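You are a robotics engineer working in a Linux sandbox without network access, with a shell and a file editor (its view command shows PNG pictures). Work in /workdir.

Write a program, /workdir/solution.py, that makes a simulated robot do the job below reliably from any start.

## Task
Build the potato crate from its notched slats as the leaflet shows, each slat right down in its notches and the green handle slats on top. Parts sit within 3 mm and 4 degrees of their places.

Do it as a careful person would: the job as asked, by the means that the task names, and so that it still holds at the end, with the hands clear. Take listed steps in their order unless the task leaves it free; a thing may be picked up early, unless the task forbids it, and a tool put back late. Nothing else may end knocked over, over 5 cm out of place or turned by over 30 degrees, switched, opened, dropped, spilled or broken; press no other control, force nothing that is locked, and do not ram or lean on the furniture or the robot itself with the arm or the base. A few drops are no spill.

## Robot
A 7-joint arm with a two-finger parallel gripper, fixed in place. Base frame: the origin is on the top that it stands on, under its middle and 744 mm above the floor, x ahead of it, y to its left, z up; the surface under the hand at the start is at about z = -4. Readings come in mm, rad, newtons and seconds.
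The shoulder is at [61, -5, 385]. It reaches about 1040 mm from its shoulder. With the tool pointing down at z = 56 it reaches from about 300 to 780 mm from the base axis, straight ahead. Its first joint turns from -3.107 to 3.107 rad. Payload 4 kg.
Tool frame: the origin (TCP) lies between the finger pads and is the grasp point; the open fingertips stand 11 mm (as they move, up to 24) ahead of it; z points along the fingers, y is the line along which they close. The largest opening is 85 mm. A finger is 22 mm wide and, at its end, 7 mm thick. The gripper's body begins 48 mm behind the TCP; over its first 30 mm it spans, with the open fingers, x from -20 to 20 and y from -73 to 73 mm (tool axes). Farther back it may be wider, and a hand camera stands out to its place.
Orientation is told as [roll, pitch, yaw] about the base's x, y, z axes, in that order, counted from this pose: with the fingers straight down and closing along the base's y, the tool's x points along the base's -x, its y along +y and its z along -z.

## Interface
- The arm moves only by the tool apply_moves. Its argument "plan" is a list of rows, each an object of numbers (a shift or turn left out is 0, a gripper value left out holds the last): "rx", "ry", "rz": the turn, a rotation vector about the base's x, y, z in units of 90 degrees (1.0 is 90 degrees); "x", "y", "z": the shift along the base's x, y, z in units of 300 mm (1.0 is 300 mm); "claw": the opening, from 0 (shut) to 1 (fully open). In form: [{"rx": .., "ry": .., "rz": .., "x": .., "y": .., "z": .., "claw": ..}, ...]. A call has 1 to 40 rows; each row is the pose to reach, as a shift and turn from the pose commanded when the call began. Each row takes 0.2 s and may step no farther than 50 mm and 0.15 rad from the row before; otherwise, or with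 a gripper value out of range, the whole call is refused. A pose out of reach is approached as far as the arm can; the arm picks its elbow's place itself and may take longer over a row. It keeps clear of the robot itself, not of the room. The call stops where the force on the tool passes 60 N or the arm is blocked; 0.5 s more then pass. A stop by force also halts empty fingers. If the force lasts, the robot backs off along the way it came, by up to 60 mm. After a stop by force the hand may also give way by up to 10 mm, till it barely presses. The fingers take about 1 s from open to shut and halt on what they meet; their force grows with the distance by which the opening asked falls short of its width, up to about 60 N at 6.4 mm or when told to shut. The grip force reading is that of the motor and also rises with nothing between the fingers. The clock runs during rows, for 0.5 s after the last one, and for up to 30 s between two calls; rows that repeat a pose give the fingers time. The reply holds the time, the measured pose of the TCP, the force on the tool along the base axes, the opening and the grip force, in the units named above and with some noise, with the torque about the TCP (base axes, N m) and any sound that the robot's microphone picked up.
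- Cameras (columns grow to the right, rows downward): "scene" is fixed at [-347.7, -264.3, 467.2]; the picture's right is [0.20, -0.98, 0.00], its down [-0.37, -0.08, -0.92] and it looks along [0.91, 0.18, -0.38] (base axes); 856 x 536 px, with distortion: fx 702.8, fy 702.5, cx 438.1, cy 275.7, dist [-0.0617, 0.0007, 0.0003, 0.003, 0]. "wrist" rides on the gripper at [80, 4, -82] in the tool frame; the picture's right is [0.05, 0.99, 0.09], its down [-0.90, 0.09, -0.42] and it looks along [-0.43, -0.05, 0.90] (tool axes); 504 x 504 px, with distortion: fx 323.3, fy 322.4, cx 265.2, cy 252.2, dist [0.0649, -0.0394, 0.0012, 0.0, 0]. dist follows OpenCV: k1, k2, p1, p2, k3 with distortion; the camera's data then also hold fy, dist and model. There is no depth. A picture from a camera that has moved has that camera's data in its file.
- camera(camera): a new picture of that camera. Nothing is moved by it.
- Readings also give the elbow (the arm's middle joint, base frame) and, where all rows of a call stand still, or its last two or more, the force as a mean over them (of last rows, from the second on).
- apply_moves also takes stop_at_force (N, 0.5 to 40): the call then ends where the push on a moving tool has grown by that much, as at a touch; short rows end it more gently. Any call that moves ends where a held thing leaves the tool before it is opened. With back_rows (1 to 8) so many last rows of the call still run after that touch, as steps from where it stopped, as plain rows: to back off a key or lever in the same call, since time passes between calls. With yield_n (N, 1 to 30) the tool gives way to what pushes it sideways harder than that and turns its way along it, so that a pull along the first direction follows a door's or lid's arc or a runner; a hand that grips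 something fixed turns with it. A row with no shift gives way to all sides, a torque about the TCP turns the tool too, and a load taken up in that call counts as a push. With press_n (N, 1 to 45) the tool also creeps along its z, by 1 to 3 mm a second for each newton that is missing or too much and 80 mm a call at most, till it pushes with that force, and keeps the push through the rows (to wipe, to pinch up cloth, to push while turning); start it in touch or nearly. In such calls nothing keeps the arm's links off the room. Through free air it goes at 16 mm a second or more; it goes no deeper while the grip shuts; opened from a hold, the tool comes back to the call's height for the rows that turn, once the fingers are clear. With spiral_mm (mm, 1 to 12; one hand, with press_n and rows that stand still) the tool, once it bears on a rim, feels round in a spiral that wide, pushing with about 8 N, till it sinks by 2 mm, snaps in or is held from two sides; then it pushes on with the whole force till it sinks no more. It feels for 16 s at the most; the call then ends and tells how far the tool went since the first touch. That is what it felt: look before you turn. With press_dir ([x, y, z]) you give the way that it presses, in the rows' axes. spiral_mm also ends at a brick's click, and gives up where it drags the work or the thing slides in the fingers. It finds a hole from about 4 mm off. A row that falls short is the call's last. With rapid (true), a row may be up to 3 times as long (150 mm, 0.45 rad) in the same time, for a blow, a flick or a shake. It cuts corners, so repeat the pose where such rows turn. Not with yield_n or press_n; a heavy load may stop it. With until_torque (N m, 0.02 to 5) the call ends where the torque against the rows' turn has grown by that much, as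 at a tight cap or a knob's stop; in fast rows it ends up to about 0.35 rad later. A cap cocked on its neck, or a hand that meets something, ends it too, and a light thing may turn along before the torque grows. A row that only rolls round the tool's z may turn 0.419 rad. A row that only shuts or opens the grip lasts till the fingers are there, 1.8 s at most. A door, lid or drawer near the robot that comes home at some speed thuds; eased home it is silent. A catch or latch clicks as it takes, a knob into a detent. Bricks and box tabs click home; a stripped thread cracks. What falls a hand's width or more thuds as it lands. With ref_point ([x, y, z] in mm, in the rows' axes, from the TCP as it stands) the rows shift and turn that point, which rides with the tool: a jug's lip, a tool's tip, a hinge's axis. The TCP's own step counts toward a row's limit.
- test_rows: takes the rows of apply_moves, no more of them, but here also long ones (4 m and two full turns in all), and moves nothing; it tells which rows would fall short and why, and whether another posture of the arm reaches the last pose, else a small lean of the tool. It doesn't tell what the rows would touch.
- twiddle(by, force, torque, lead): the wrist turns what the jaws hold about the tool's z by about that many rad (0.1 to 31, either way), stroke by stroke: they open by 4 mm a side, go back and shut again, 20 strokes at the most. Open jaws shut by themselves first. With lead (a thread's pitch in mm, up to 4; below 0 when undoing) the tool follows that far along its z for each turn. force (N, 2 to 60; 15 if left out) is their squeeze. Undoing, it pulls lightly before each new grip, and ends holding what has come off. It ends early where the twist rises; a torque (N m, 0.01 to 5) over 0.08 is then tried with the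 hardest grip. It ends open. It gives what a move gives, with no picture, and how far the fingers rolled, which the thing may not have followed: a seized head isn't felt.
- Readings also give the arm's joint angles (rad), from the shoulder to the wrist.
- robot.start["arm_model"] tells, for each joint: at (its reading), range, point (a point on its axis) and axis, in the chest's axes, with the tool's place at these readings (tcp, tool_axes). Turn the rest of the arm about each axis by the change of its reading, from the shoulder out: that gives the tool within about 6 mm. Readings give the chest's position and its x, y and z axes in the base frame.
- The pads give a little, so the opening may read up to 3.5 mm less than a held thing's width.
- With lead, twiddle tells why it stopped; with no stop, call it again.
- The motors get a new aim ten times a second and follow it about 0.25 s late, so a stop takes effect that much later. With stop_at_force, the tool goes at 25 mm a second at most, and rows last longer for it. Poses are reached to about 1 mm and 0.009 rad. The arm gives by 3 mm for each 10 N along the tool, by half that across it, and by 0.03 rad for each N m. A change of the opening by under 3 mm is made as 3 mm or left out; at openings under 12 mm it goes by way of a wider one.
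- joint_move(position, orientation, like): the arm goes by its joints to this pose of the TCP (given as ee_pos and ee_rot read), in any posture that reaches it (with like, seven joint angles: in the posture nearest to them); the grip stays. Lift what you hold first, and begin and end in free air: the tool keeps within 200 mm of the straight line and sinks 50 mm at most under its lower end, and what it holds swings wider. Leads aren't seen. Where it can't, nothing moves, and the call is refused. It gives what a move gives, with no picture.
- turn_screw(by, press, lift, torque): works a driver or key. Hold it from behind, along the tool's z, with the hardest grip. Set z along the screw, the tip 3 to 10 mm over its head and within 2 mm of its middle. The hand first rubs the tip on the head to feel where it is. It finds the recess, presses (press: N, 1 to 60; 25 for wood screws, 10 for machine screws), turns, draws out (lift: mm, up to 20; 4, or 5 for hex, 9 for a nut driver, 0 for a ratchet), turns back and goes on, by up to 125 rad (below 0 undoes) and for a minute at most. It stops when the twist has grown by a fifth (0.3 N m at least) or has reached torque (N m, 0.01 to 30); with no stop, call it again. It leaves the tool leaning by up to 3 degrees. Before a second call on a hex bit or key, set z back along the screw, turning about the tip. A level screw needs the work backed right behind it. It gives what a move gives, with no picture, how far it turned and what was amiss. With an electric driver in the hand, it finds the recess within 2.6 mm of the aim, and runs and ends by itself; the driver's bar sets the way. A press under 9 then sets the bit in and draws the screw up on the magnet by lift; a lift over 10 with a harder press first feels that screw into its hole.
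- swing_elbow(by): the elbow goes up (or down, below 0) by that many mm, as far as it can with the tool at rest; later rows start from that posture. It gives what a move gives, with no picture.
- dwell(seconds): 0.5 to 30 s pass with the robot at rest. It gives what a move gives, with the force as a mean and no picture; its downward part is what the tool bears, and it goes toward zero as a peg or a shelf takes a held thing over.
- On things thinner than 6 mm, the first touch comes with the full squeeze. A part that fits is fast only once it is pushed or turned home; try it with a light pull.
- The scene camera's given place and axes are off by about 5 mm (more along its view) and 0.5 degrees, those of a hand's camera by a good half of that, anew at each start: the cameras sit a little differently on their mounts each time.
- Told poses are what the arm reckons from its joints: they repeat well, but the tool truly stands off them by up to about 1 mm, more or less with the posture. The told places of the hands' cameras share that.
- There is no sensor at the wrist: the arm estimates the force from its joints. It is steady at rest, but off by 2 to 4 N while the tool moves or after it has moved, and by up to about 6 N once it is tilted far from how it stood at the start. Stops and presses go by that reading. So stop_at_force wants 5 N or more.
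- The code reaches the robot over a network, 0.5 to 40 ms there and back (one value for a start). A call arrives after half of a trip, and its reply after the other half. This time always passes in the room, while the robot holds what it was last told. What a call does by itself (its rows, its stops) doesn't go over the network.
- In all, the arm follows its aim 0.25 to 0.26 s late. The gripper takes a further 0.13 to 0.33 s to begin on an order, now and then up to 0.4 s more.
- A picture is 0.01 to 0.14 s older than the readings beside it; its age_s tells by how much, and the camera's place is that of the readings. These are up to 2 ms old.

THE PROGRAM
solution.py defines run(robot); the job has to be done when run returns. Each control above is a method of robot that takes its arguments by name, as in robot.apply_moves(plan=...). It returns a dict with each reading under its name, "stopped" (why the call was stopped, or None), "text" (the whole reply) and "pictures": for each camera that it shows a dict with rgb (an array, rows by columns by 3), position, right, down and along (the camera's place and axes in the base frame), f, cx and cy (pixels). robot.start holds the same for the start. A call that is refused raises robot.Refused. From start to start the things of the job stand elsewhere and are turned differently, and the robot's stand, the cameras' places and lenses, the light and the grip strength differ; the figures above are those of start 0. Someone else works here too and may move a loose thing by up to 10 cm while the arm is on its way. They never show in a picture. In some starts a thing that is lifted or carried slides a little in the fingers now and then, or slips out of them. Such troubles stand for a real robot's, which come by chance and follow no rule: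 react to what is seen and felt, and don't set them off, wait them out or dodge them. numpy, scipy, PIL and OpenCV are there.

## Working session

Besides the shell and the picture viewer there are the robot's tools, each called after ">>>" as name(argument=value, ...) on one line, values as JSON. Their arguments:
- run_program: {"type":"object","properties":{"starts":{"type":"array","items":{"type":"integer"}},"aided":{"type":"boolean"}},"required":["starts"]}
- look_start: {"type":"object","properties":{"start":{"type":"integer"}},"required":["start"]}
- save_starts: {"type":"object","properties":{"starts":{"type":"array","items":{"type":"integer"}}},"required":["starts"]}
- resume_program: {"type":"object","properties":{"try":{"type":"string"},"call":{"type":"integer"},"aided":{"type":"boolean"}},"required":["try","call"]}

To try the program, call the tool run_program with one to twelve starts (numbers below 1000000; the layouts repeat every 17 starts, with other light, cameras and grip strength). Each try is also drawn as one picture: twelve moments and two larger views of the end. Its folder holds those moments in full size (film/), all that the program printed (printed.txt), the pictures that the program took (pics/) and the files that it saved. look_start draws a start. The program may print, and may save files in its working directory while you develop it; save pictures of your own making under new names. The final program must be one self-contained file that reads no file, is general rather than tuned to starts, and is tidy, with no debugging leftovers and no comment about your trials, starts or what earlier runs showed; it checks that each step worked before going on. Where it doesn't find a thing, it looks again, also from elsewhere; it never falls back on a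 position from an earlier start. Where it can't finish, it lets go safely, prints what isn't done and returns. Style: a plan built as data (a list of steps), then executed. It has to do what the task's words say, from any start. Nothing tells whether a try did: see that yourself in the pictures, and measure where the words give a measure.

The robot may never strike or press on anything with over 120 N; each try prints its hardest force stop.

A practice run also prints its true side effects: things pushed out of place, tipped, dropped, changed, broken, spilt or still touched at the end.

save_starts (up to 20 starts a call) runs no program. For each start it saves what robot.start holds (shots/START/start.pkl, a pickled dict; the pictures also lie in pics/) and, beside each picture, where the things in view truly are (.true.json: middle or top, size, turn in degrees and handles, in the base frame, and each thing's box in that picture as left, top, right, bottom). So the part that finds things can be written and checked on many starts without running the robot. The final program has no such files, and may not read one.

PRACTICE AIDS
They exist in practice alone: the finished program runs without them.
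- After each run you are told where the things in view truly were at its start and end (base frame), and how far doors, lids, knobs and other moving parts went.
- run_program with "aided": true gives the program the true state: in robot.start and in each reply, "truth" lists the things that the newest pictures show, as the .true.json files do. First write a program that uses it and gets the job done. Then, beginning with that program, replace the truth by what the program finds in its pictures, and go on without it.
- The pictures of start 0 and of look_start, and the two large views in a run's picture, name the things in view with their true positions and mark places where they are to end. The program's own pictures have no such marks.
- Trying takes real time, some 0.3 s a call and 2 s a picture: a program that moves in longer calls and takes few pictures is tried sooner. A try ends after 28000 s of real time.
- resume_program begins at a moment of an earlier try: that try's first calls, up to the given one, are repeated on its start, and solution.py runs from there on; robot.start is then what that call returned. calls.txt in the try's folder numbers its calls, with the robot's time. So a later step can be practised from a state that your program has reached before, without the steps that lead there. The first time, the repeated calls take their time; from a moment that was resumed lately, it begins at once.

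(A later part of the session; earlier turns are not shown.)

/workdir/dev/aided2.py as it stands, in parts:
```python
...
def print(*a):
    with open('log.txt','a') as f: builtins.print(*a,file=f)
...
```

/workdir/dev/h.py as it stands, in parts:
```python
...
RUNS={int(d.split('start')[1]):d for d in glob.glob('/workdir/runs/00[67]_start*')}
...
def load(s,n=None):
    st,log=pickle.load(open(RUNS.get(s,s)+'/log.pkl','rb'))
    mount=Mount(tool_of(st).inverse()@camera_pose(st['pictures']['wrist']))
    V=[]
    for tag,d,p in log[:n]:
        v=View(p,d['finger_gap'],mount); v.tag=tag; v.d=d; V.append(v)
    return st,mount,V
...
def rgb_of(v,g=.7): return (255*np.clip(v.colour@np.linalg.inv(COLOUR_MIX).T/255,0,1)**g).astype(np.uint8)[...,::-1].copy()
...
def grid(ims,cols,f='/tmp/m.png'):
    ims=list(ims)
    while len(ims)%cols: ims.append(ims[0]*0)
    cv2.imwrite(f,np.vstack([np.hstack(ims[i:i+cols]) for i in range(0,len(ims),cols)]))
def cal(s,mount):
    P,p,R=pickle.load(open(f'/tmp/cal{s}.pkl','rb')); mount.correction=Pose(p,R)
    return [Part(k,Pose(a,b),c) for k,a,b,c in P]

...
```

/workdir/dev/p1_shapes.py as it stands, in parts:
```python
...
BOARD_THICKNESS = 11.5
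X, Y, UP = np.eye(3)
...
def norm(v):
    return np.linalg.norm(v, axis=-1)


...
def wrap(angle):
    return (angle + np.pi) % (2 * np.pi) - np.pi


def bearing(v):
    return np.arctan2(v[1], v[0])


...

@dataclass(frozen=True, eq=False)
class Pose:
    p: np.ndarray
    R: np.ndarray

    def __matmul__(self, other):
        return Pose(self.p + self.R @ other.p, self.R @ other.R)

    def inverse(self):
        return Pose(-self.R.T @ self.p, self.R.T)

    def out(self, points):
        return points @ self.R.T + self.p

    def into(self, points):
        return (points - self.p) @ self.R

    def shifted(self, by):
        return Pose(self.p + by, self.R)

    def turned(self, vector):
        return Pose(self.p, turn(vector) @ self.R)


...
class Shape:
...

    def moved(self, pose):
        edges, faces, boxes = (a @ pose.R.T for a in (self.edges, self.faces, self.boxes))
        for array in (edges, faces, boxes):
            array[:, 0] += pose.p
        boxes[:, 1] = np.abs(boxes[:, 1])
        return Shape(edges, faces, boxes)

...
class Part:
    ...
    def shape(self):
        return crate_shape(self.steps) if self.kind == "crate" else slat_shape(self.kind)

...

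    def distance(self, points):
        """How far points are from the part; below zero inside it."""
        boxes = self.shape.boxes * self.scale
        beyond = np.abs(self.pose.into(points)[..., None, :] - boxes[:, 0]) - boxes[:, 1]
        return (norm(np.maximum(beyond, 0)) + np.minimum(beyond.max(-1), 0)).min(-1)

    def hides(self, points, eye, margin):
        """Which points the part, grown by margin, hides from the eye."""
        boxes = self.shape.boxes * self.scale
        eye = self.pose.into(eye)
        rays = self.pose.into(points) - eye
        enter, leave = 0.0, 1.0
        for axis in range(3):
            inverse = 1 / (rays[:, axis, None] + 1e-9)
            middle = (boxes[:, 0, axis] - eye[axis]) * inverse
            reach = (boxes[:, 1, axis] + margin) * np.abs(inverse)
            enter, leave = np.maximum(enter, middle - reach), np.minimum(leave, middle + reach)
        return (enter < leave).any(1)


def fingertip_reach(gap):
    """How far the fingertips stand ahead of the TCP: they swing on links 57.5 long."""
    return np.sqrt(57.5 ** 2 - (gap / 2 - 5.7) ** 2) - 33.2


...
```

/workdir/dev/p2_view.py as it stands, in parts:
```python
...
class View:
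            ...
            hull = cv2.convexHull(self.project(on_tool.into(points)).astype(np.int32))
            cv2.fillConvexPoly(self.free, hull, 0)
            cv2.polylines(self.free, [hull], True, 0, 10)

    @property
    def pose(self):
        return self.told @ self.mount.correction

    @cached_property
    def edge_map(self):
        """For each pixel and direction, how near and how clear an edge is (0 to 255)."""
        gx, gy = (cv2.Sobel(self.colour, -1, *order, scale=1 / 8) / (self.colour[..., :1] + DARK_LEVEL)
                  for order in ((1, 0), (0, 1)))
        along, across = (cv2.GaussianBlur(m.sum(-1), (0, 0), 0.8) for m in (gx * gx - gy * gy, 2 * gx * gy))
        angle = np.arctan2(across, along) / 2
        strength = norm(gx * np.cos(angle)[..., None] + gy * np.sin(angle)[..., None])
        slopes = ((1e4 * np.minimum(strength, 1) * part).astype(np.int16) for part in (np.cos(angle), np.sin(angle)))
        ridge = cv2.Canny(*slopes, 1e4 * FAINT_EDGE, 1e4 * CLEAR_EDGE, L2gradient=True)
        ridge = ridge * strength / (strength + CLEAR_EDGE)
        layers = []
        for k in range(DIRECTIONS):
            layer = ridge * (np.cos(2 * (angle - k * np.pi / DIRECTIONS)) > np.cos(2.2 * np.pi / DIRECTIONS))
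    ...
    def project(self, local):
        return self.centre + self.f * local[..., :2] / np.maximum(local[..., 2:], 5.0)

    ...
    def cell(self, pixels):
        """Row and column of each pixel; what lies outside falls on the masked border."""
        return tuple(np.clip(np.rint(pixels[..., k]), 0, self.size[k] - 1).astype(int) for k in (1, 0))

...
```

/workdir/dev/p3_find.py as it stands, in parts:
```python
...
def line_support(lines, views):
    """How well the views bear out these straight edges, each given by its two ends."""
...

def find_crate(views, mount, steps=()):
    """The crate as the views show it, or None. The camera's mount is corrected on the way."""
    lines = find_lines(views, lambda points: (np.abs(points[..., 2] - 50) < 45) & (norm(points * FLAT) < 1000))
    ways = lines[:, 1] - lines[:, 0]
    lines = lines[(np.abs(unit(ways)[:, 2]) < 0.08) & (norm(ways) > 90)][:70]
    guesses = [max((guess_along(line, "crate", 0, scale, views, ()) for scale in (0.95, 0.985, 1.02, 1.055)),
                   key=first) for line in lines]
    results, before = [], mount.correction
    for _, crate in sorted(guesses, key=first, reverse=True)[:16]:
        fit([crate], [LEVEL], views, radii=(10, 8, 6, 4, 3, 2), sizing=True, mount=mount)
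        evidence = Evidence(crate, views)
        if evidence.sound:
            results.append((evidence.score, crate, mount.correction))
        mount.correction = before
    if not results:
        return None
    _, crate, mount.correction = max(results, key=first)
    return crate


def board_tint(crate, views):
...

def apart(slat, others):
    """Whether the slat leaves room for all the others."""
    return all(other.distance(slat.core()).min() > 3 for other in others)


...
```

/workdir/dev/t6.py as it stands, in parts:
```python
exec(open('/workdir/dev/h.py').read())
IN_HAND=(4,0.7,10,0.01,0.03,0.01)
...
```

```bash
cd /workdir && python - <<'E'
import pickle,numpy as np
np.set_printoptions(suppress=True,precision=3,linewidth=150)
d=pickle.load(open('shots/0/start.pkl','rb')); m=d['arm_model']
print(type(m), m if not isinstance(m,dict) else {k:(v if k!='joints' else '...') for k,v in m.items()})
for j in m['joints']: print(j)
print(d.keys())
E
cat dev/mlib.py | head -50; grep -n "go " runs/007_start9/log.txt | sed -n '1,40p' | sed 's/F \[.*gap/gap/' | cut -c1-190
```

```text
<class 'dict'> {'at': [0.21886, 0.61453, 0.75904, 1.58982, -0.45658, 1.12102, -2.49128], 'range': [[-3.05433, 3.05433], [-2.19911, 2.19911], [-3.05433, 3.05433], [0.03491, 2.53073], [-3.05433, 3.05433], [-2.04204, 2.04204], [-3.05433, 3.05433]], 'point': [[60.0, 0.0, -128.3], [61.2, -5.2, 0.0], [181.0, 14.9, 171.9], [301.9, 46.5, 341.3], [453.8, -61.9, 248.4], [529.9, -119.6, 202.4], [530.2, -119.5, 35.0]], 'axis': [[0.0, 0.0, 1.0], [-0.2171, 0.9762, 0.0], [-0.5628, -0.1252, -0.8171], [0.3915, 0.8302, -0.3968], [-0.7172, 0.5455, 0.4337], [0.6055, 0.7958, 0.0005], [-0.0012, 0.0003, 1.0]], 'slides': [False, False, False, False, False, False, False], 'tcp': [530.4, -119.5, -107.1], 'tool_axes':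 [[-1.0, 0.0001, -0.0012], [0.0001, 1.0, -0.0003], [0.0012, -0.0003, -1.0]]}
import pickle, time
import numpy as np, cv2
from scipy.spatial.transform import Rotation as Rot
R0=np.diag([-1.,1,-1])
def rv(v): return Rot.from_rotvec(v).as_matrix()
def rz(a): return rv([0,0,a])
def unit(v): v=np.asarray(v,float); return v/np.linalg.norm(v)
class Arm:
    def __init__(s,robot):
        s.r=robot; s.log=[]; s.take(robot.start); s.cp,s.cR=s.p.copy(),s.R.copy()
        w=robot.start['pictures']['wrist']
        s.camR=s.R.T@np.c_[w['right'],w['down'],w['along']]; s.camp=s.R.T@(w['position']-s.p)
    def take(s,d):
        s.d=d; s.p=np.array(d['ee_pos']); s.R=Rot.from_euler('xyz',d['ee_rot']).as_matrix()@R0
    def go(s,p=None,R=None,claw=None,step=40,hold=0,**kw):
        p=s.cp if p is None else np.asarray(p,float); R=s.cR if R is None else R
        dp=p-s.cp; dr=Rot.from_matrix(R@s.cR.T).as_rotvec()
        n=int(max(1,np.ceil(np.linalg.norm(dp)/step),np.ceil(np.linalg.norm(dr)/0.13)))
        rows=[]
        for k in list(range(1,n+1))+[n]*hold:
            a=dp*k/n/300; b=dr*k/n/(np.pi/2)
            row=dict(x=a[0],y=a[1],z=a[2],rx=b[0],ry=b[1],rz=b[2])
            if claw is not None: row['claw']=claw/85
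            rows.append({k:float(v) for k,v in row.items()})
        d=s.r.apply_moves(plan=rows,**kw); s.take(d); s.cp,s.cR=p,R
        if d['stopped']: s.cp,s.cR=s.p.copy(),s.R.copy()
        print('go',p.round(1),'err',(s.p-p).round(1),Rot.from_matrix(s.R@R.T).as_rotvec().round(3),'F',d['ft_force'],'gap',d['finger_gap'],d['gripper_force'],'q',np.round(d['joint angles'],2),d['stopped'],'t',d['time_s'],list(d.get('pictures',{})))
        return d
    def view(s,pos,target,up):
        a=unit(np.asarray(target,float)-pos); r=unit(np.cross(a,up)); dn=np.cross(a,r)
        R=np.c_[r,dn,a]@s.camR.T
        R=Rot.from_matrix(R).as_matrix()
        return np.asarray(pos)-R@s.camp,R
    def snap(s,cam='wrist',tag=''):
        d=s.r.camera(camera=cam); s.log.append((tag,dict(d))); return d
    def save(s): pickle.dump((dict(s.r.start),s.log),open('log.pkl','wb'))
1:  go [517.5   1.3 380. ] err [-0.2  0.2  0. ] [-0.    -0.001 -0.   ] gap 85.3 0.0 q [-0.7  0.7 -1.3  1.4  0.6  1.5  2.6] t 1.1  
2:  go [480.   0. 400.] err [-0.3  0.5  0.4] [-0.003 -0.     0.002] gap 85.3 0.1 q [-0.4  0.3 -0.5  1.5  0.2  1.3 -0.2] t 6.8  
3:  go [477.3 -42.8 438.6] err [-0.   0.1 -0. ] [-0.005 -0.001 -0.002] gap 85.3 0.0 q [-0.4  0.1 -0.3  1.7 -0.1  1.1 -1. ] t 10.3  
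4:  go [565.  -24.9 398.9] err [-0.3 -0.1  0.1] [-0.001  0.001 -0.   ] gap 85.3 0.1 q [-0.4  0.5 -0.5  1.3  0.1  1.4 -0.4] t 12.7  
5:  go [547.8 100.1 399.2] err [-0.8  0.3  0.6] [ 0.001 -0.003 -0.004] gap 85.3 0.0 q [-0.1  0.5 -0.6  1.2  0.4  1.5  0. ] t 15.0  
6:  go [441.6  83.6 437.7] err [-0.5 -0.1  0.1] [ 0.003 -0.003  0.001] gap 85.3 0.0 q [-0.5  0.1 -0.9  1.7  0.2  1.2  1. ] t 17.3  
7:  go [ 168.7 -292.3  259.7] err [0.8 0.5 0.2] [ 0.003 -0.002  0.004] gap 85.3 0.1 q [-1.2  0.3  0.2  2.1 -0.3  0.9  2.7] t 21.5  
8:  go [ 265.8 -250.7  260.9] err [-0.4  0.1  0.1] [-0.     0.     0.004] gap 85.3 0.0 q [-0.9  0.4  0.3  2.  -0.3  1.   1.7] t 24.0  
9:  go [ 328.4 -172.   259.7] err [-0.7  0.3  0.1] [0.002 0.002 0.001] gap 85.3 0.1 q [-0.7  0.2  0.   2.2 -0.3  0.7  2. ] t 25.8  
10:  go [ 449.4 -112.3  260.9] err [ 0.4  0.2 -0.1] [0.001 0.002 0.001] gap 85.3 0.1 q [-0.4  0.4  0.1  1.9 -0.4  0.9  1.2] t 27.5  
11:  go [528.1 -21.5 259.7] err [-0.3  0.2  0.1] [-0.001  0.002  0.004] gap 85.3 0.1 q [-0.2  0.4 -0.   1.8 -0.2  0.7  1.3] t 29.3  
12:  go [649.1  38.2 260.9] err [0.1 0.6 0.1] [-0.003  0.002 -0.001] gap 85.3 0.0 q [-0.   0.7  0.1  1.3 -0.4  1.   0.7] t 31.1  
13:  go [711.8 116.9 259.7] err [ 0.  -0.1  0.1] [0.004 0.001 0.002] gap 85.3 0.0 q [ 0.2  0.8  0.   1.1 -0.1  1.1  0.9] t 32.8  
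14:  go [795.2 157.6 256.8] err [-0.2 -0.1 -0.3] [-0.003  0.003  0.003] gap 85.3 0.1 q [ 0.1  1.1  0.1  0.6 -0.3  1.3  0.3] t 35.3  
15:  go [578.8 -51.9 207.5] err [ 0.2 -0.   1. ] [-0.    -0.002  0.001] gap 85.3 0.0 q [-0.1  1.   0.   1.   0.   1.5  1.5] t 38.3  
16:  go [478.  -15.4 200.9] err [-0.3 -0.1  0.8] [-0.007 -0.001 -0.002] gap 85.3 0.0 q [-0.6  0.5 -0.6  2.3 -1.2 -0.2 -0.1] t 45.3  
19:  go [677.   70.  162.9] err [0. 0. 0.] [0.    0.    0.001] gap 85.3 0.1 q [-0.2  1.1 -0.9  1.1 -2.3 -1.3  1.6] t 48.5  
20:  go [677.   70.   93.5] err [-0.1  0.5  0.3] [ 0.     0.    -0.002] gap 30.7 0.1 q [-0.2  1.2 -0.9  1.1 -2.2 -1.2  1.6] t 50.0  
21:  go [677.   70.   38.5] err [0.1 0.2 0.3] [ 0.002  0.001 -0.002] gap 30.7 0.1 q [-0.2  1.3 -0.8  1.1 -2.2 -1.1  1.6] t 52.8  
22:  go [677.   70.   38.5] err [0.1 0.2 0.3] [ 0.     0.    -0.002] gap 13.3 22.8 q [-0.2  1.3 -0.8  1.1 -2.2 -1.1  1.6] t 53.9  
23:  go [677.   70.   93.5] err [ 0.6 -0.2  1.2] [ 0.     0.    -0.002] gap 0.0 18.6 q [-0.2  1.2 -0.9  1.1 -2.2 -1.2  1.6] t 55.0 stopped in row 3: the held thing left the tool; the command
24:  go [677.   70.  162.9] err [-0.3  0.2 -1.3] [0.    0.003 0.   ] gap 0.0 18.8 q [-0.2  1.2 -0.9  1.1 -2.3 -1.3  1.6] t 56.7  
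26:  go [677.   70.  162.9] err [-0.4  0.3 -1.5] [0.    0.003 0.   ] gap 85.3 0.1 q [-0.2  1.2 -0.9  1.1 -2.3 -1.3  1.6] t 58.8  
29:  go [678.   70.  162.9] err [-0.4  0.1 -1.6] [0.    0.003 0.   ] gap 85.3 0.1 q [-0.2  1.2 -0.9  1.1 -2.3 -1.3  1.6] t 59.6  
30:  go [678.   70.   93.5] err [-0.7  0.1 -0.8] [-0.003  0.    -0.002] gap 30.7 0.0 q [-0.2  1.2 -0.9  1.1 -2.2 -1.2  1.6] t 61.1  
31:  go [678.   70.   38.5] err [-0.5 -0.2 -1.2] [-0.003  0.    -0.002] gap 30.7 0.0 q [-0.2  1.3 -0.9  1.1 -2.2 -1.1  1.6] t 63.9  
32:  go [678.   70.   38.5] err [-0.5 -0.3 -1.2] [-0.003  0.    -0.002] gap 13.3 22.5 q [-0.2  1.3 -0.9  1.1 -2.2 -1.1  1.6] t 65.2  
34:  go [678.   70.   93.5] err [ 0.2 -0.2 -0.6] [-0.003  0.    -0.004] gap 13.3 22.7 q [-0.2  1.3 -0.9  1.1 -2.2 -1.2  1.6] t 66.3  
36:  go [678.   70.  162.9] err [-0.9 -0.2 -1.3] [-0.002  0.002 -0.002] gap 13.3 22.2 q [-0.2  1.2 -0.9  1.1 -2.3 -1.3  1.6] t 67.3  
38:  go [457.8 -95.5 162.9] err [-1.  -0.  -0.9] [-0.002 -0.001 -0.001] gap 13.3 23.1 q [-0.9  0.9 -1.   1.9 -2.2 -0.9  1.6] t 69.2  
41:  go [457.5 -95.1  93.8] err [ 0.3 -0.1 -0.1] [-0.003  0.    -0.003] gap 13.3 22.9 q [-0.8  1.  -0.9  2.  -2.  -0.8  1.5] t 70.9  
43:  go [457.5 -95.1  60.8] err [ 0.5 -0.2  2.7] [-0.003  0.    -0.003] gap 13.3 22.5 q [-0.8  1.  -0.8  2.  -2.  -0.7  1.4] t 73.7  
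45:  go [457.5 -95.1  60.8] err [ 0.4 -0.   2.7] [-0.003  0.    -0.003] gap 34.5 0.1 q [-0.8  1.  -0.8  2.  -1.9 -0.7  1.4] t 75.4  
46:  go [457.5 -95.1 162.9] err [-0.2  0.3 -0.9] [-0.003  0.    -0.003] gap 34.5 0.0 q [-0.9  0.9 -1.   1.9 -2.2 -0.9  1.6] t 77.3  
48:  go [547.4  17.3 222.4] err [-0.3 -0.  -1.3] [-0.004  0.006  0.002] gap 84.7 0.0 q [-0.4  0.9 -0.9  1.5 -2.3 -1.3  1.5] t 78.6  
51:  go [712.   96.  162.9] err [ 0.2  0.2 -1.1] [-0.    -0.003 -0.002] gap 85.3 0.1 q [-0.1  1.2 -0.9  0.9 -2.3 -1.3  1.7] t 80.5  
52:  go [712.   96.   93.5] err [-0.4 -0.4 -0.9] [ 0.     0.003 -0.002] gap 31.3 0.0 q [-0.1  1.3 -0.9  0.9 -2.2 -1.2  1.7] t 81.9  
53:  go [712.   96.   38.5] err [-0.1 -0.1 -1.2] [ 0.     0.003 -0.002] gap 31.3 0.0 q [-0.1  1.4 -0.9  0.9 -2.2 -1.2  1.6] t 84.7  
54:  go [712.   96.   38.5] err [-0.2 -0.1 -1.3] [ 0.     0.003 -0.002] gap 13.3 22.5 q [-0.1  1.4 -0.9  0.9 -2.2 -1.2  1.6] t 86.2  
56:  go [712.   96.   93.5] err [ 0.3 -0.7 -0.1] [ 0.     0.003 -0.002] gap 13.3 23.1 q [-0.1  1.3 -0.9  0.9 -2.2 -1.3  1.7] t 87.3  Traceback (most recent call last):
  File "<stdin>", line 5, in <module>
KeyError: 'joints'
```

```bash
cd /workdir && cat > /tmp/a.py <<'E'
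exec(open('/workdir/dev/h.py').read())
import warnings; warnings.simplefilter('ignore')
ims=[]
for s in sorted(RUNS):
    st,mount,V=load(s,14); P=cal(s,mount); c=P[0]
    xs,ys=np.meshgrid(np.arange(-650,650,2.),np.arange(420,-420,-2.)); pts=c.pose.out(np.dstack([xs,ys,xs*0]))
    L=[]
    for v in V:
        cells=v.cell(v.project(v.pose.into(pts))); im=rgb_of(v)[cells].astype(np.float32); im[v.free[cells]==0]=np.nan; L.append(im)
    im=np.nan_to_num(np.nanmedian(L,0)).astype(np.uint8)
    b=c.pose.into(np.zeros(3)); cv2.circle(im,(int((b[0]+650)/2),int((420-b[1])/2)),54,(0,0,255),1)
    cv2.putText(im,'%d %.3f'%(s,c.scale),(5,20),0,.7,(0,255,255),2); ims.append(im)
grid(ims,3)
E
python /tmp/a.py
```

```text
(no output)
```

View /tmp/m.png

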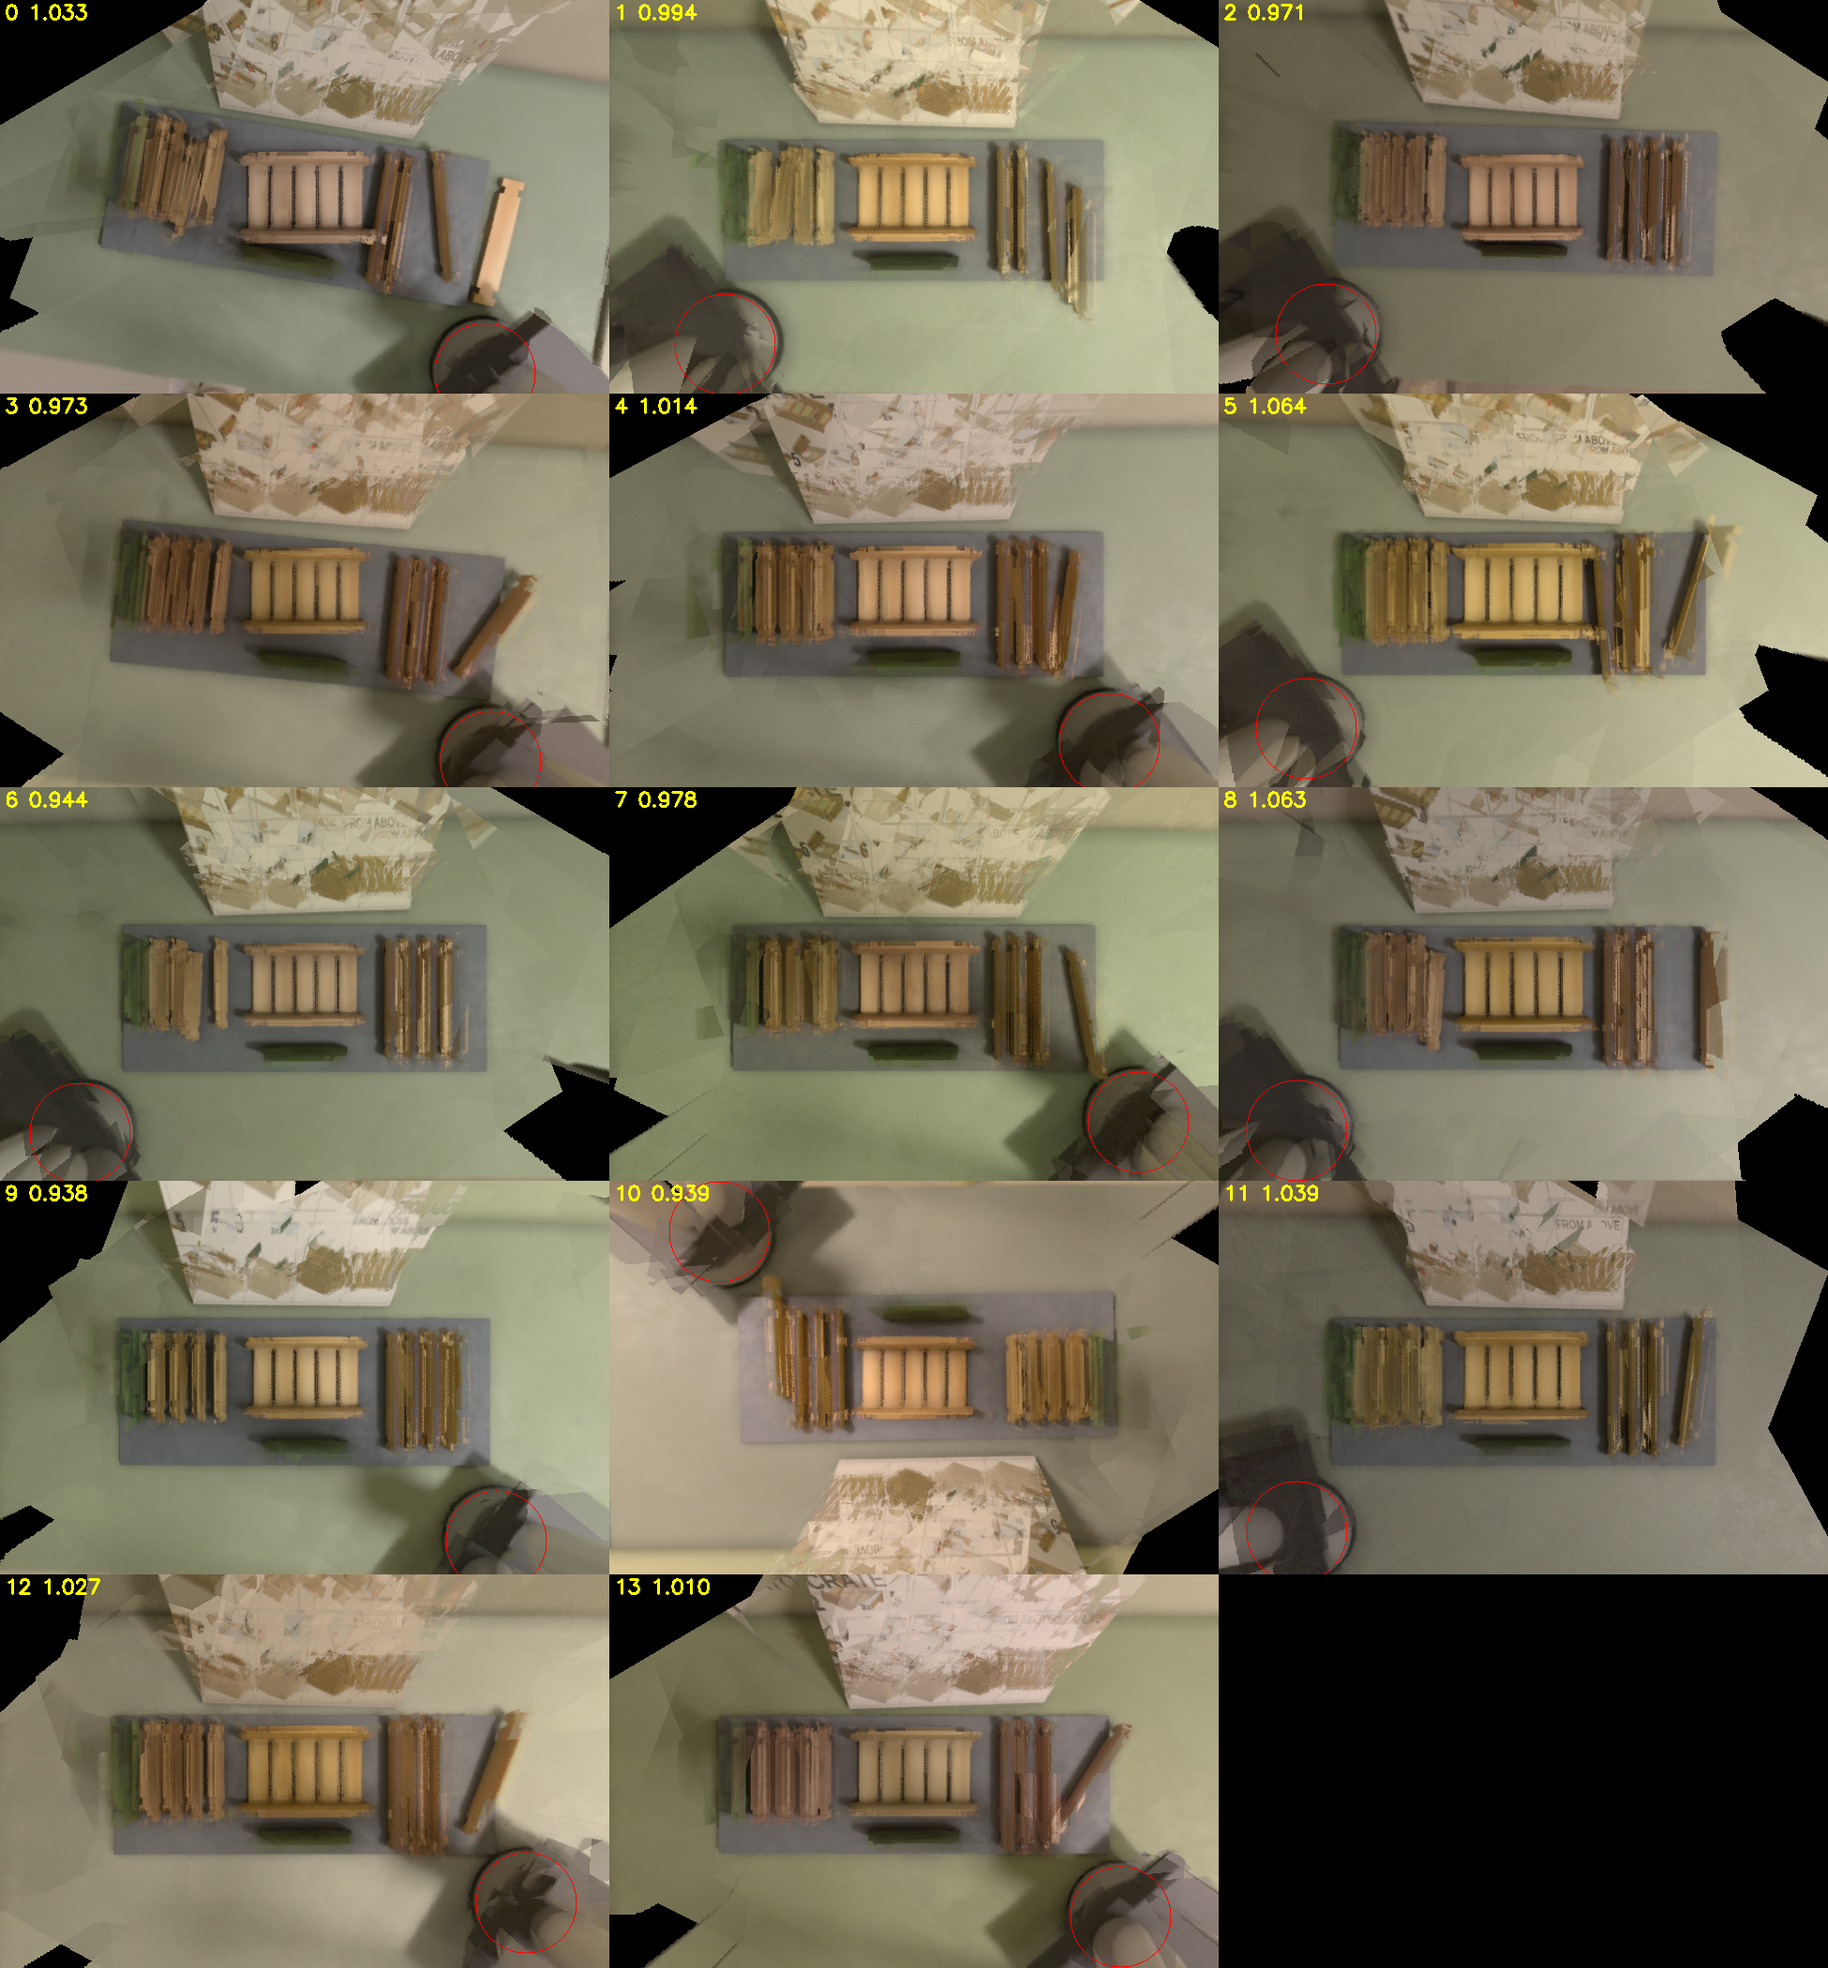

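```bash
cd /workdir && python - <<'E'
import pickle,numpy as np,glob,json
np.set_printoptions(suppress=True,precision=1,linewidth=150)
for s in list(range(0,35)):
    d=pickle.load(open(f'shots/{s}/start.pkl','rb')); m=d['arm_model']
    T=[]
    for f in glob.glob(f'shots/{s}/pics/*.true.json'):
        j=json.load(open(f)); j=j if isinstance(j,list) else j.get('things',j)
        for t in j:
            if not any(t['centre']==u['centre'] for u in T): T.append(t)
    b=[t for t in T if t['name']=='slatted bottom']
    side=''
    if b:
        b=b[0]; a=np.radians(b['yaw']); n=np.array([-np.sin(a),np.cos(a),0]); h=min([t for t in T if t['name'].startswith('handle')] or [b],key=lambda t:np.linalg.norm(np.subtract(t['centre'],b['centre'])))
        side=(int(-n@b['centre']),int(n@np.subtract(h['centre'],b['centre'])))
    print(s,d['chest position'],m['point'][0],len(T),side,sorted({t['name'] for t in T}-{'slatted bottom','long slat','short slat','handle slat'}))
E
cat dev/plate.py
```

```text
0 [-0.2, 0.0, 384.9] [60.0, 0.0, -128.3] 13 (-375, -123) ['crate parts board', 'leaflet']
1 [0.1, 0.0, 384.9] [60.0, 0.0, -128.3] 13 (-311, -131) ['crate parts board', 'leaflet']
2 [0.1, 0.2, 384.6] [60.0, 0.0, -128.3] 13 (-292, -109) ['crate parts board', 'leaflet']
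3 [-0.1, 0.0, 384.8] [60.0, 0.0, -128.3] 13 (-364, -145) ['crate parts board', 'leaflet']
4 [-0.1, 0.0, 385.0] [60.0, 0.0, -128.3] 13 (-323, -136) ['crate parts board', 'leaflet']
5 [0.1, -0.1, 384.8] [60.0, 0.0, -128.3] 13 (-293, -133) ['crate parts board', 'leaflet']
6 [-0.0, 0.1, 384.8] [60.0, 0.0, -128.3] 13 (-318, -138) ['crate parts board', 'leaflet']
7 [0.0, 0.0, 384.8] [60.0, 0.0, -128.3] 13 (-297, -137) ['crate parts board', 'leaflet']
8 [0.0, 0.1, 384.8] [60.0, 0.0, -128.3] 13 (-314, -134) ['crate parts board', 'leaflet']
9 [-0.1, -0.1, 384.8] [60.0, 0.0, -128.3] 13 (-351, -138) ['crate parts board', 'leaflet']
10 [0.1, -0.1, 384.7] [60.0, 0.0, -128.3] 12 (311, 130) ['leaflet']
11 [0.0, 0.1, 384.8] [60.0, 0.0, -128.3] 13 (-326, -137) ['crate parts board', 'leaflet']
12 [-0.0, 0.2, 384.8] [60.0, 0.0, -128.3] 13 (-281, -130) ['crate parts board', 'leaflet']
13 [0.0, 0.1, 384.7] [60.0, 0.0, -128.3] 13 (-313, -129) ['crate parts board', 'leaflet']
14 [0.2, -0.1, 384.8] [60.0, 0.0, -128.3] 11 (-289, -130) []
15 [0.1, 0.2, 384.9] [60.0, 0.0, -128.3] 12 (-315, -134) ['crate parts board']
16 [0.1, 0.1, 384.7] [60.0, 0.0, -128.3] 12 (-337, -130) ['crate parts board']
17 [-0.1, 0.0, 384.9] [60.0, 0.0, -128.3] 12 (-375, -123) ['crate parts board']
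18 [0.2, 0.0, 385.0] [60.0, 0.0, -128.3] 13 (-311, -131) ['crate parts board', 'leaflet']
19 [0.1, 0.0, 384.6] [60.0, 0.0, -128.3] 13 (-292, -109) ['crate parts board', 'leaflet']
20 [0.2, -0.1, 384.8] [60.0, 0.0, -128.3] 12 (-364, -145) ['leaflet']
21 [-0.0, -0.2, 384.9] [60.0, 0.0, -128.3] 12 (-323, -136) ['leaflet']
22 [-0.1, 0.1, 384.8] [60.0, 0.0, -128.3] 12 (-293, -133) ['crate parts board']
23 [-0.0, 0.1, 384.8] [60.0, 0.0, -128.3] 12 (-318, -138) ['leaflet']
24 [0.0, 0.0, 384.9] [60.0, 0.0, -128.3] 13 (-297, -137) ['crate parts board', 'leaflet']
25 [0.2, 0.0, 384.8] [60.0, 0.0, -128.3] 11 (-314, -134) []
26 [-0.1, -0.1, 384.6] [60.0, 0.0, -128.3] 13 (-350, -137) ['crate parts board', 'leaflet']
27 [0.1, -0.0, 384.7] [60.0, 0.0, -128.3] 11 (311, 130) []
28 [0.1, 0.1, 384.8] [60.0, 0.0, -128.3] 12 (-326, -137) ['crate parts board']
29 [0.0, -0.1, 384.9] [60.0, 0.0, -128.3] 11 (-281, -130) []
30 [0.1, -0.2, 384.9] [60.0, 0.0, -128.3] 13 (-313, -129) ['crate parts board', 'leaflet']
31 [-0.1, -0.0, 384.8] [60.0, 0.0, -128.3] 13 (-289, -130) ['crate parts board', 'leaflet']
32 [-0.1, -0.0, 384.8] [60.0, 0.0, -128.3] 13 (-315, -134) ['crate parts board', 'leaflet']
33 [-0.1, -0.0, 384.9] [60.0, 0.0, -128.3] 13 (-337, -130) ['crate parts board', 'leaflet']
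34 [-0.0, -0.0, 384.7] [60.0, 0.0, -128.3] 11 (-375, -123) []
import pickle,numpy as np,cv2
def proj(p,X):
    R=np.array([p['right'],p['down'],p['along']]); Y=(np.asarray(X,float)-p['position'])@R.T
    K=np.array([[p['f'],0,p['cx']],[0,p['fy'],p['cy']],[0,0,1]])
    return cv2.projectPoints(Y.reshape(-1,1,3),np.zeros(3),np.zeros(3),K,np.array(p['dist']))[0].reshape(-1,2)
out=[]
for s in [3,9,10,15,5,8,11,13]:
    p=pickle.load(open(f'shots/{s}/start.pkl','rb'))['pictures']['scene']
    im=cv2.resize((255*(p['rgb'][...,::-1]/255)**.6).astype(np.uint8),None,fx=1.3,fy=1.3)
    for z,col in((70,(0,255,255)),(100,(0,0,255))):
        q=proj(p,[[-150,-120,z],[150,-120,z],[150,120,z],[-150,120,z]])*1.3
        cv2.polylines(im,[q.round().astype(np.int32)],True,col,1)
    c=(proj(p,[[50,0,80]])[0]*1.3).astype(int)
    im=cv2.copyMakeBorder(im,300,300,300,300,0)[c[1]+75:c[1]+525,c[0]+75:c[0]+525]; out.append(im)
cv2.imwrite('/tmp/m.png',np.vstack([np.hstack(out[:4]),np.hstack(out[4:])]))
```

```bash
cd /workdir && python - <<'E'
s=open('/workdir/dev/p1_shapes.py').read()
old=s[s.index('    def distance(self, points):'):s.index('    def hides(self')]
s=s.replace(old,'''    def distance(self, points):
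        """How far points are from the part at least; below zero inside it."""
        local = self.pose.into(points) / self.scale
        distance = box_distance(local, self.shape.bounds)
        near = distance < 45
        distance[near] = box_distance(local[near], self.shape.boxes)
        return distance * self.scale

''')
s=s.replace('''@dataclass(frozen=True, eq=False)
class Pose:''','''def box_distance(points, boxes):
    """How far points are from the nearest of these boxes (middle, half sizes); below zero inside."""
    beyond = np.abs(points[:, None] - boxes[:, 0]) - boxes[:, 1]
    x, y, z = np.moveaxis(beyond, -1, 0)
    outside = np.sqrt(np.maximum(x, 0) ** 2 + np.maximum(y, 0) ** 2 + np.maximum(z, 0) ** 2)
    return (outside + np.minimum(np.maximum(x, np.maximum(y, z)), 0)).min(-1)


@dataclass(frozen=True, eq=False)
class Pose:''')
s=s.replace('''    def moved(self, pose):''','''    @cached_property
    def bounds(self):
        low, high = (self.boxes[:, 0] - self.boxes[:, 1]).min(0), (self.boxes[:, 0] + self.boxes[:, 1]).max(0)
        return np.array([[high + low, high - low]]) / 2

    def moved(self, pose):''')
s=s.replace('''def fingertip_reach(gap):''','''@dataclass(frozen=True, eq=False)
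class Block:
    """A fixed obstacle."""
    pose: Pose
    half: np.ndarray

    def distance(self, points):
        return box_distance(self.pose.into(points), np.array([[np.zeros(3), self.half]]))


def fingertip_reach(gap):''')
open('/workdir/dev/p1_shapes.py','w').write(s)

s=open('/workdir/dev/p3_find.py').read()
s=s.replace('def find_crate(views, mount, steps=()):','def find_crate(views, mount):')
s=s.replace('''    _, crate, mount.correction = max(results, key=first)
''','''    _, crate, mount.correction = max(results, key=first)
    if crate.pose.R[:, 1] @ crate.pose.p < 0:
        crate.pose = crate.pose.turned(np.pi * UP)
''').replace('''"""The crate as the views show it, or None. The camera's mount is corrected on the way."""''','''"""The crate's bottom, its y pointing away from the robot, or None. Corrects the camera's mount too."""''')
s=s.replace('''def apart(slat, others):''','''def find_board(crate, parts, views):
    """The board under the crate, from the best supported rims on its four sides."""
    def rims(frame, axis, distances, reach, sizes):
        scores = []
        for side in (1, -1):
            cuts = np.linspace(-reach, reach, 7)
            flat = np.array([[(side * d, a, 0), (side * d, b, 0)] for d in distances for a, b in zip(cuts, cuts[1:])])
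            lines = frame.out(flat[..., [axis, 1 - axis, 2]])
            bare = np.min([part.distance(lines.mean(1)) for part in parts], axis=0) > 9
            scores.append((np.maximum(line_support(lines, views), 0) * bare).reshape(len(distances), -1).sum(1))
        size = distances[:, None] + distances
        total = (scores[0][:, None] + scores[1]) * (size > sizes[0]) * (size < sizes[1])
        i, j = np.unravel_index(total.argmax(), total.shape)
        return total.max(), frame.shifted(frame.R[:, axis] * (distances[i] - distances[j]) / 2), size[i, j] / 2

    _, frame, width = max((rims(crate.pose.turned(angle * UP), 1, np.arange(80, 240, 2.0), 360, (270, 325))
                           for angle in np.arange(-0.25, 0.25, 0.008)), key=first)
    _, frame, length = rims(frame, 0, np.arange(330, 480, 2.0), width, (750, 870))
    return Block(frame.shifted(-UP * BOARD_THICKNESS / 2), np.array([length, width, BOARD_THICKNESS / 2]))


def apart(slat, others):''')
open('/workdir/dev/p3_find.py','w').write(s)
E
cat > dev/t7.py <<'E'
exec(open('/workdir/dev/h.py').read())
for s in sorted(RUNS):
    st,mount,V=load(s,14); P=cal(s,mount); t=time.time()
    b=find_board(P[0],P,V); T=[t_ for t_ in V[0].d['truth']+V[2].d['truth']+st['truth'] if 'board' in t_['name']]; L=[t_ for t_ in V[0].d['truth']+V[2].d['truth']+st['truth'] if 'leaf' in t_['name']]
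    print(s,'%.1f'%(time.time()-t),b.half*2,T and (T[0]['size'],b.pose.into(np.array(T[0]['centre'])).round(0),round(float(np.degrees(wrap(2*(bearing(b.pose.R[:,0])-np.radians(T[0]['yaw'])))/2)),1)),L and (b.pose.into(np.array(L[0]['centre'])).round(0),L[0]['size']))
E
OMP_NUM_THREADS=1 python dev/t7.py
```

```text
0 0.8 [792.  316.   11.5] ([793.0, 319.0, 11.0], array([ 0., -0., -0.]), -0.0) (array([ 17., 276., 127.]), [420.0, 193.0, 265.0])
1 0.9 [810.  300.   11.5] ([809.0, 302.0, 11.0], array([-1., -0.,  0.]), -0.5) (array([  5., 280., 127.]), [420.0, 193.0, 265.0])
2 0.9 [812.  306.   11.5] ([813.0, 310.0, 11.0], array([0., 0., 0.]), -0.1) (array([-12., 285., 127.]), [420.0, 193.0, 265.0])
3 0.9 [820.  306.   11.5] ([819.0, 307.0, 12.0], array([ 1., -1., -1.]), 0.3) (array([-10., 285., 126.]), [420.0, 193.0, 265.0])
4 0.9 [808.  308.   11.5] ([810.0, 311.0, 11.0], array([-0., -1.,  2.]), 0.3) (array([ -9., 274., 129.]), [420.0, 193.0, 265.0])
5 0.8 [776.  304.   11.5] ([776.0, 305.0, 12.0], array([-1.,  0.,  1.]), -0.5) (array([ -0., 278., 127.]), [420.0, 193.0, 265.0])
6 0.8 [776.  316.   11.5] ([778.0, 316.0, 11.0], array([0., 1., 2.]), -0.3) (array([ 11., 284., 129.]), [420.0, 193.0, 265.0])
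7 0.8 [776.  310.   11.5] ([776.0, 313.0, 12.0], array([ 0., -1., -0.]), -0.5) (array([ 16., 272., 127.]), [420.0, 193.0, 265.0])
8 0.8 [756.  306.   11.5] ([784.0, 308.0, 12.0], array([16., -0.,  1.]), 0.1) (array([ -8., 285., 128.]), [420.0, 193.0, 265.0])
9 0.9 [792.  314.   11.5] ([793.0, 316.0, 12.0], array([ 0., -1.,  1.]), -0.3) (array([-28., 283., 127.]), [420.0, 193.0, 265.0])
10 0.9 [800.  310.   11.5] ([804.0, 314.0, 11.0], array([ 0., -1.,  0.]), -0.3) (array([  20., -293.,  127.]), [420.0, 193.0, 265.0])
11 0.9 [824.  314.   11.5] ([823.0, 316.0, 12.0], array([ 2., -1.,  1.]), -0.4) (array([  5., 279., 128.]), [420.0, 193.0, 265.0])
12 0.9 [820.  298.   11.5] ([816.0, 299.0, 11.0], array([ 2., -1.,  0.]), -0.1) (array([ -4., 268., 127.]), [420.0, 193.0, 265.0])
13 0.8 [836.  296.   11.5] ([837.0, 297.0, 12.0], array([-0.,  0.,  1.]), -0.5) (array([ 67., 268., 127.]), [420.0, 193.0, 265.0])
```

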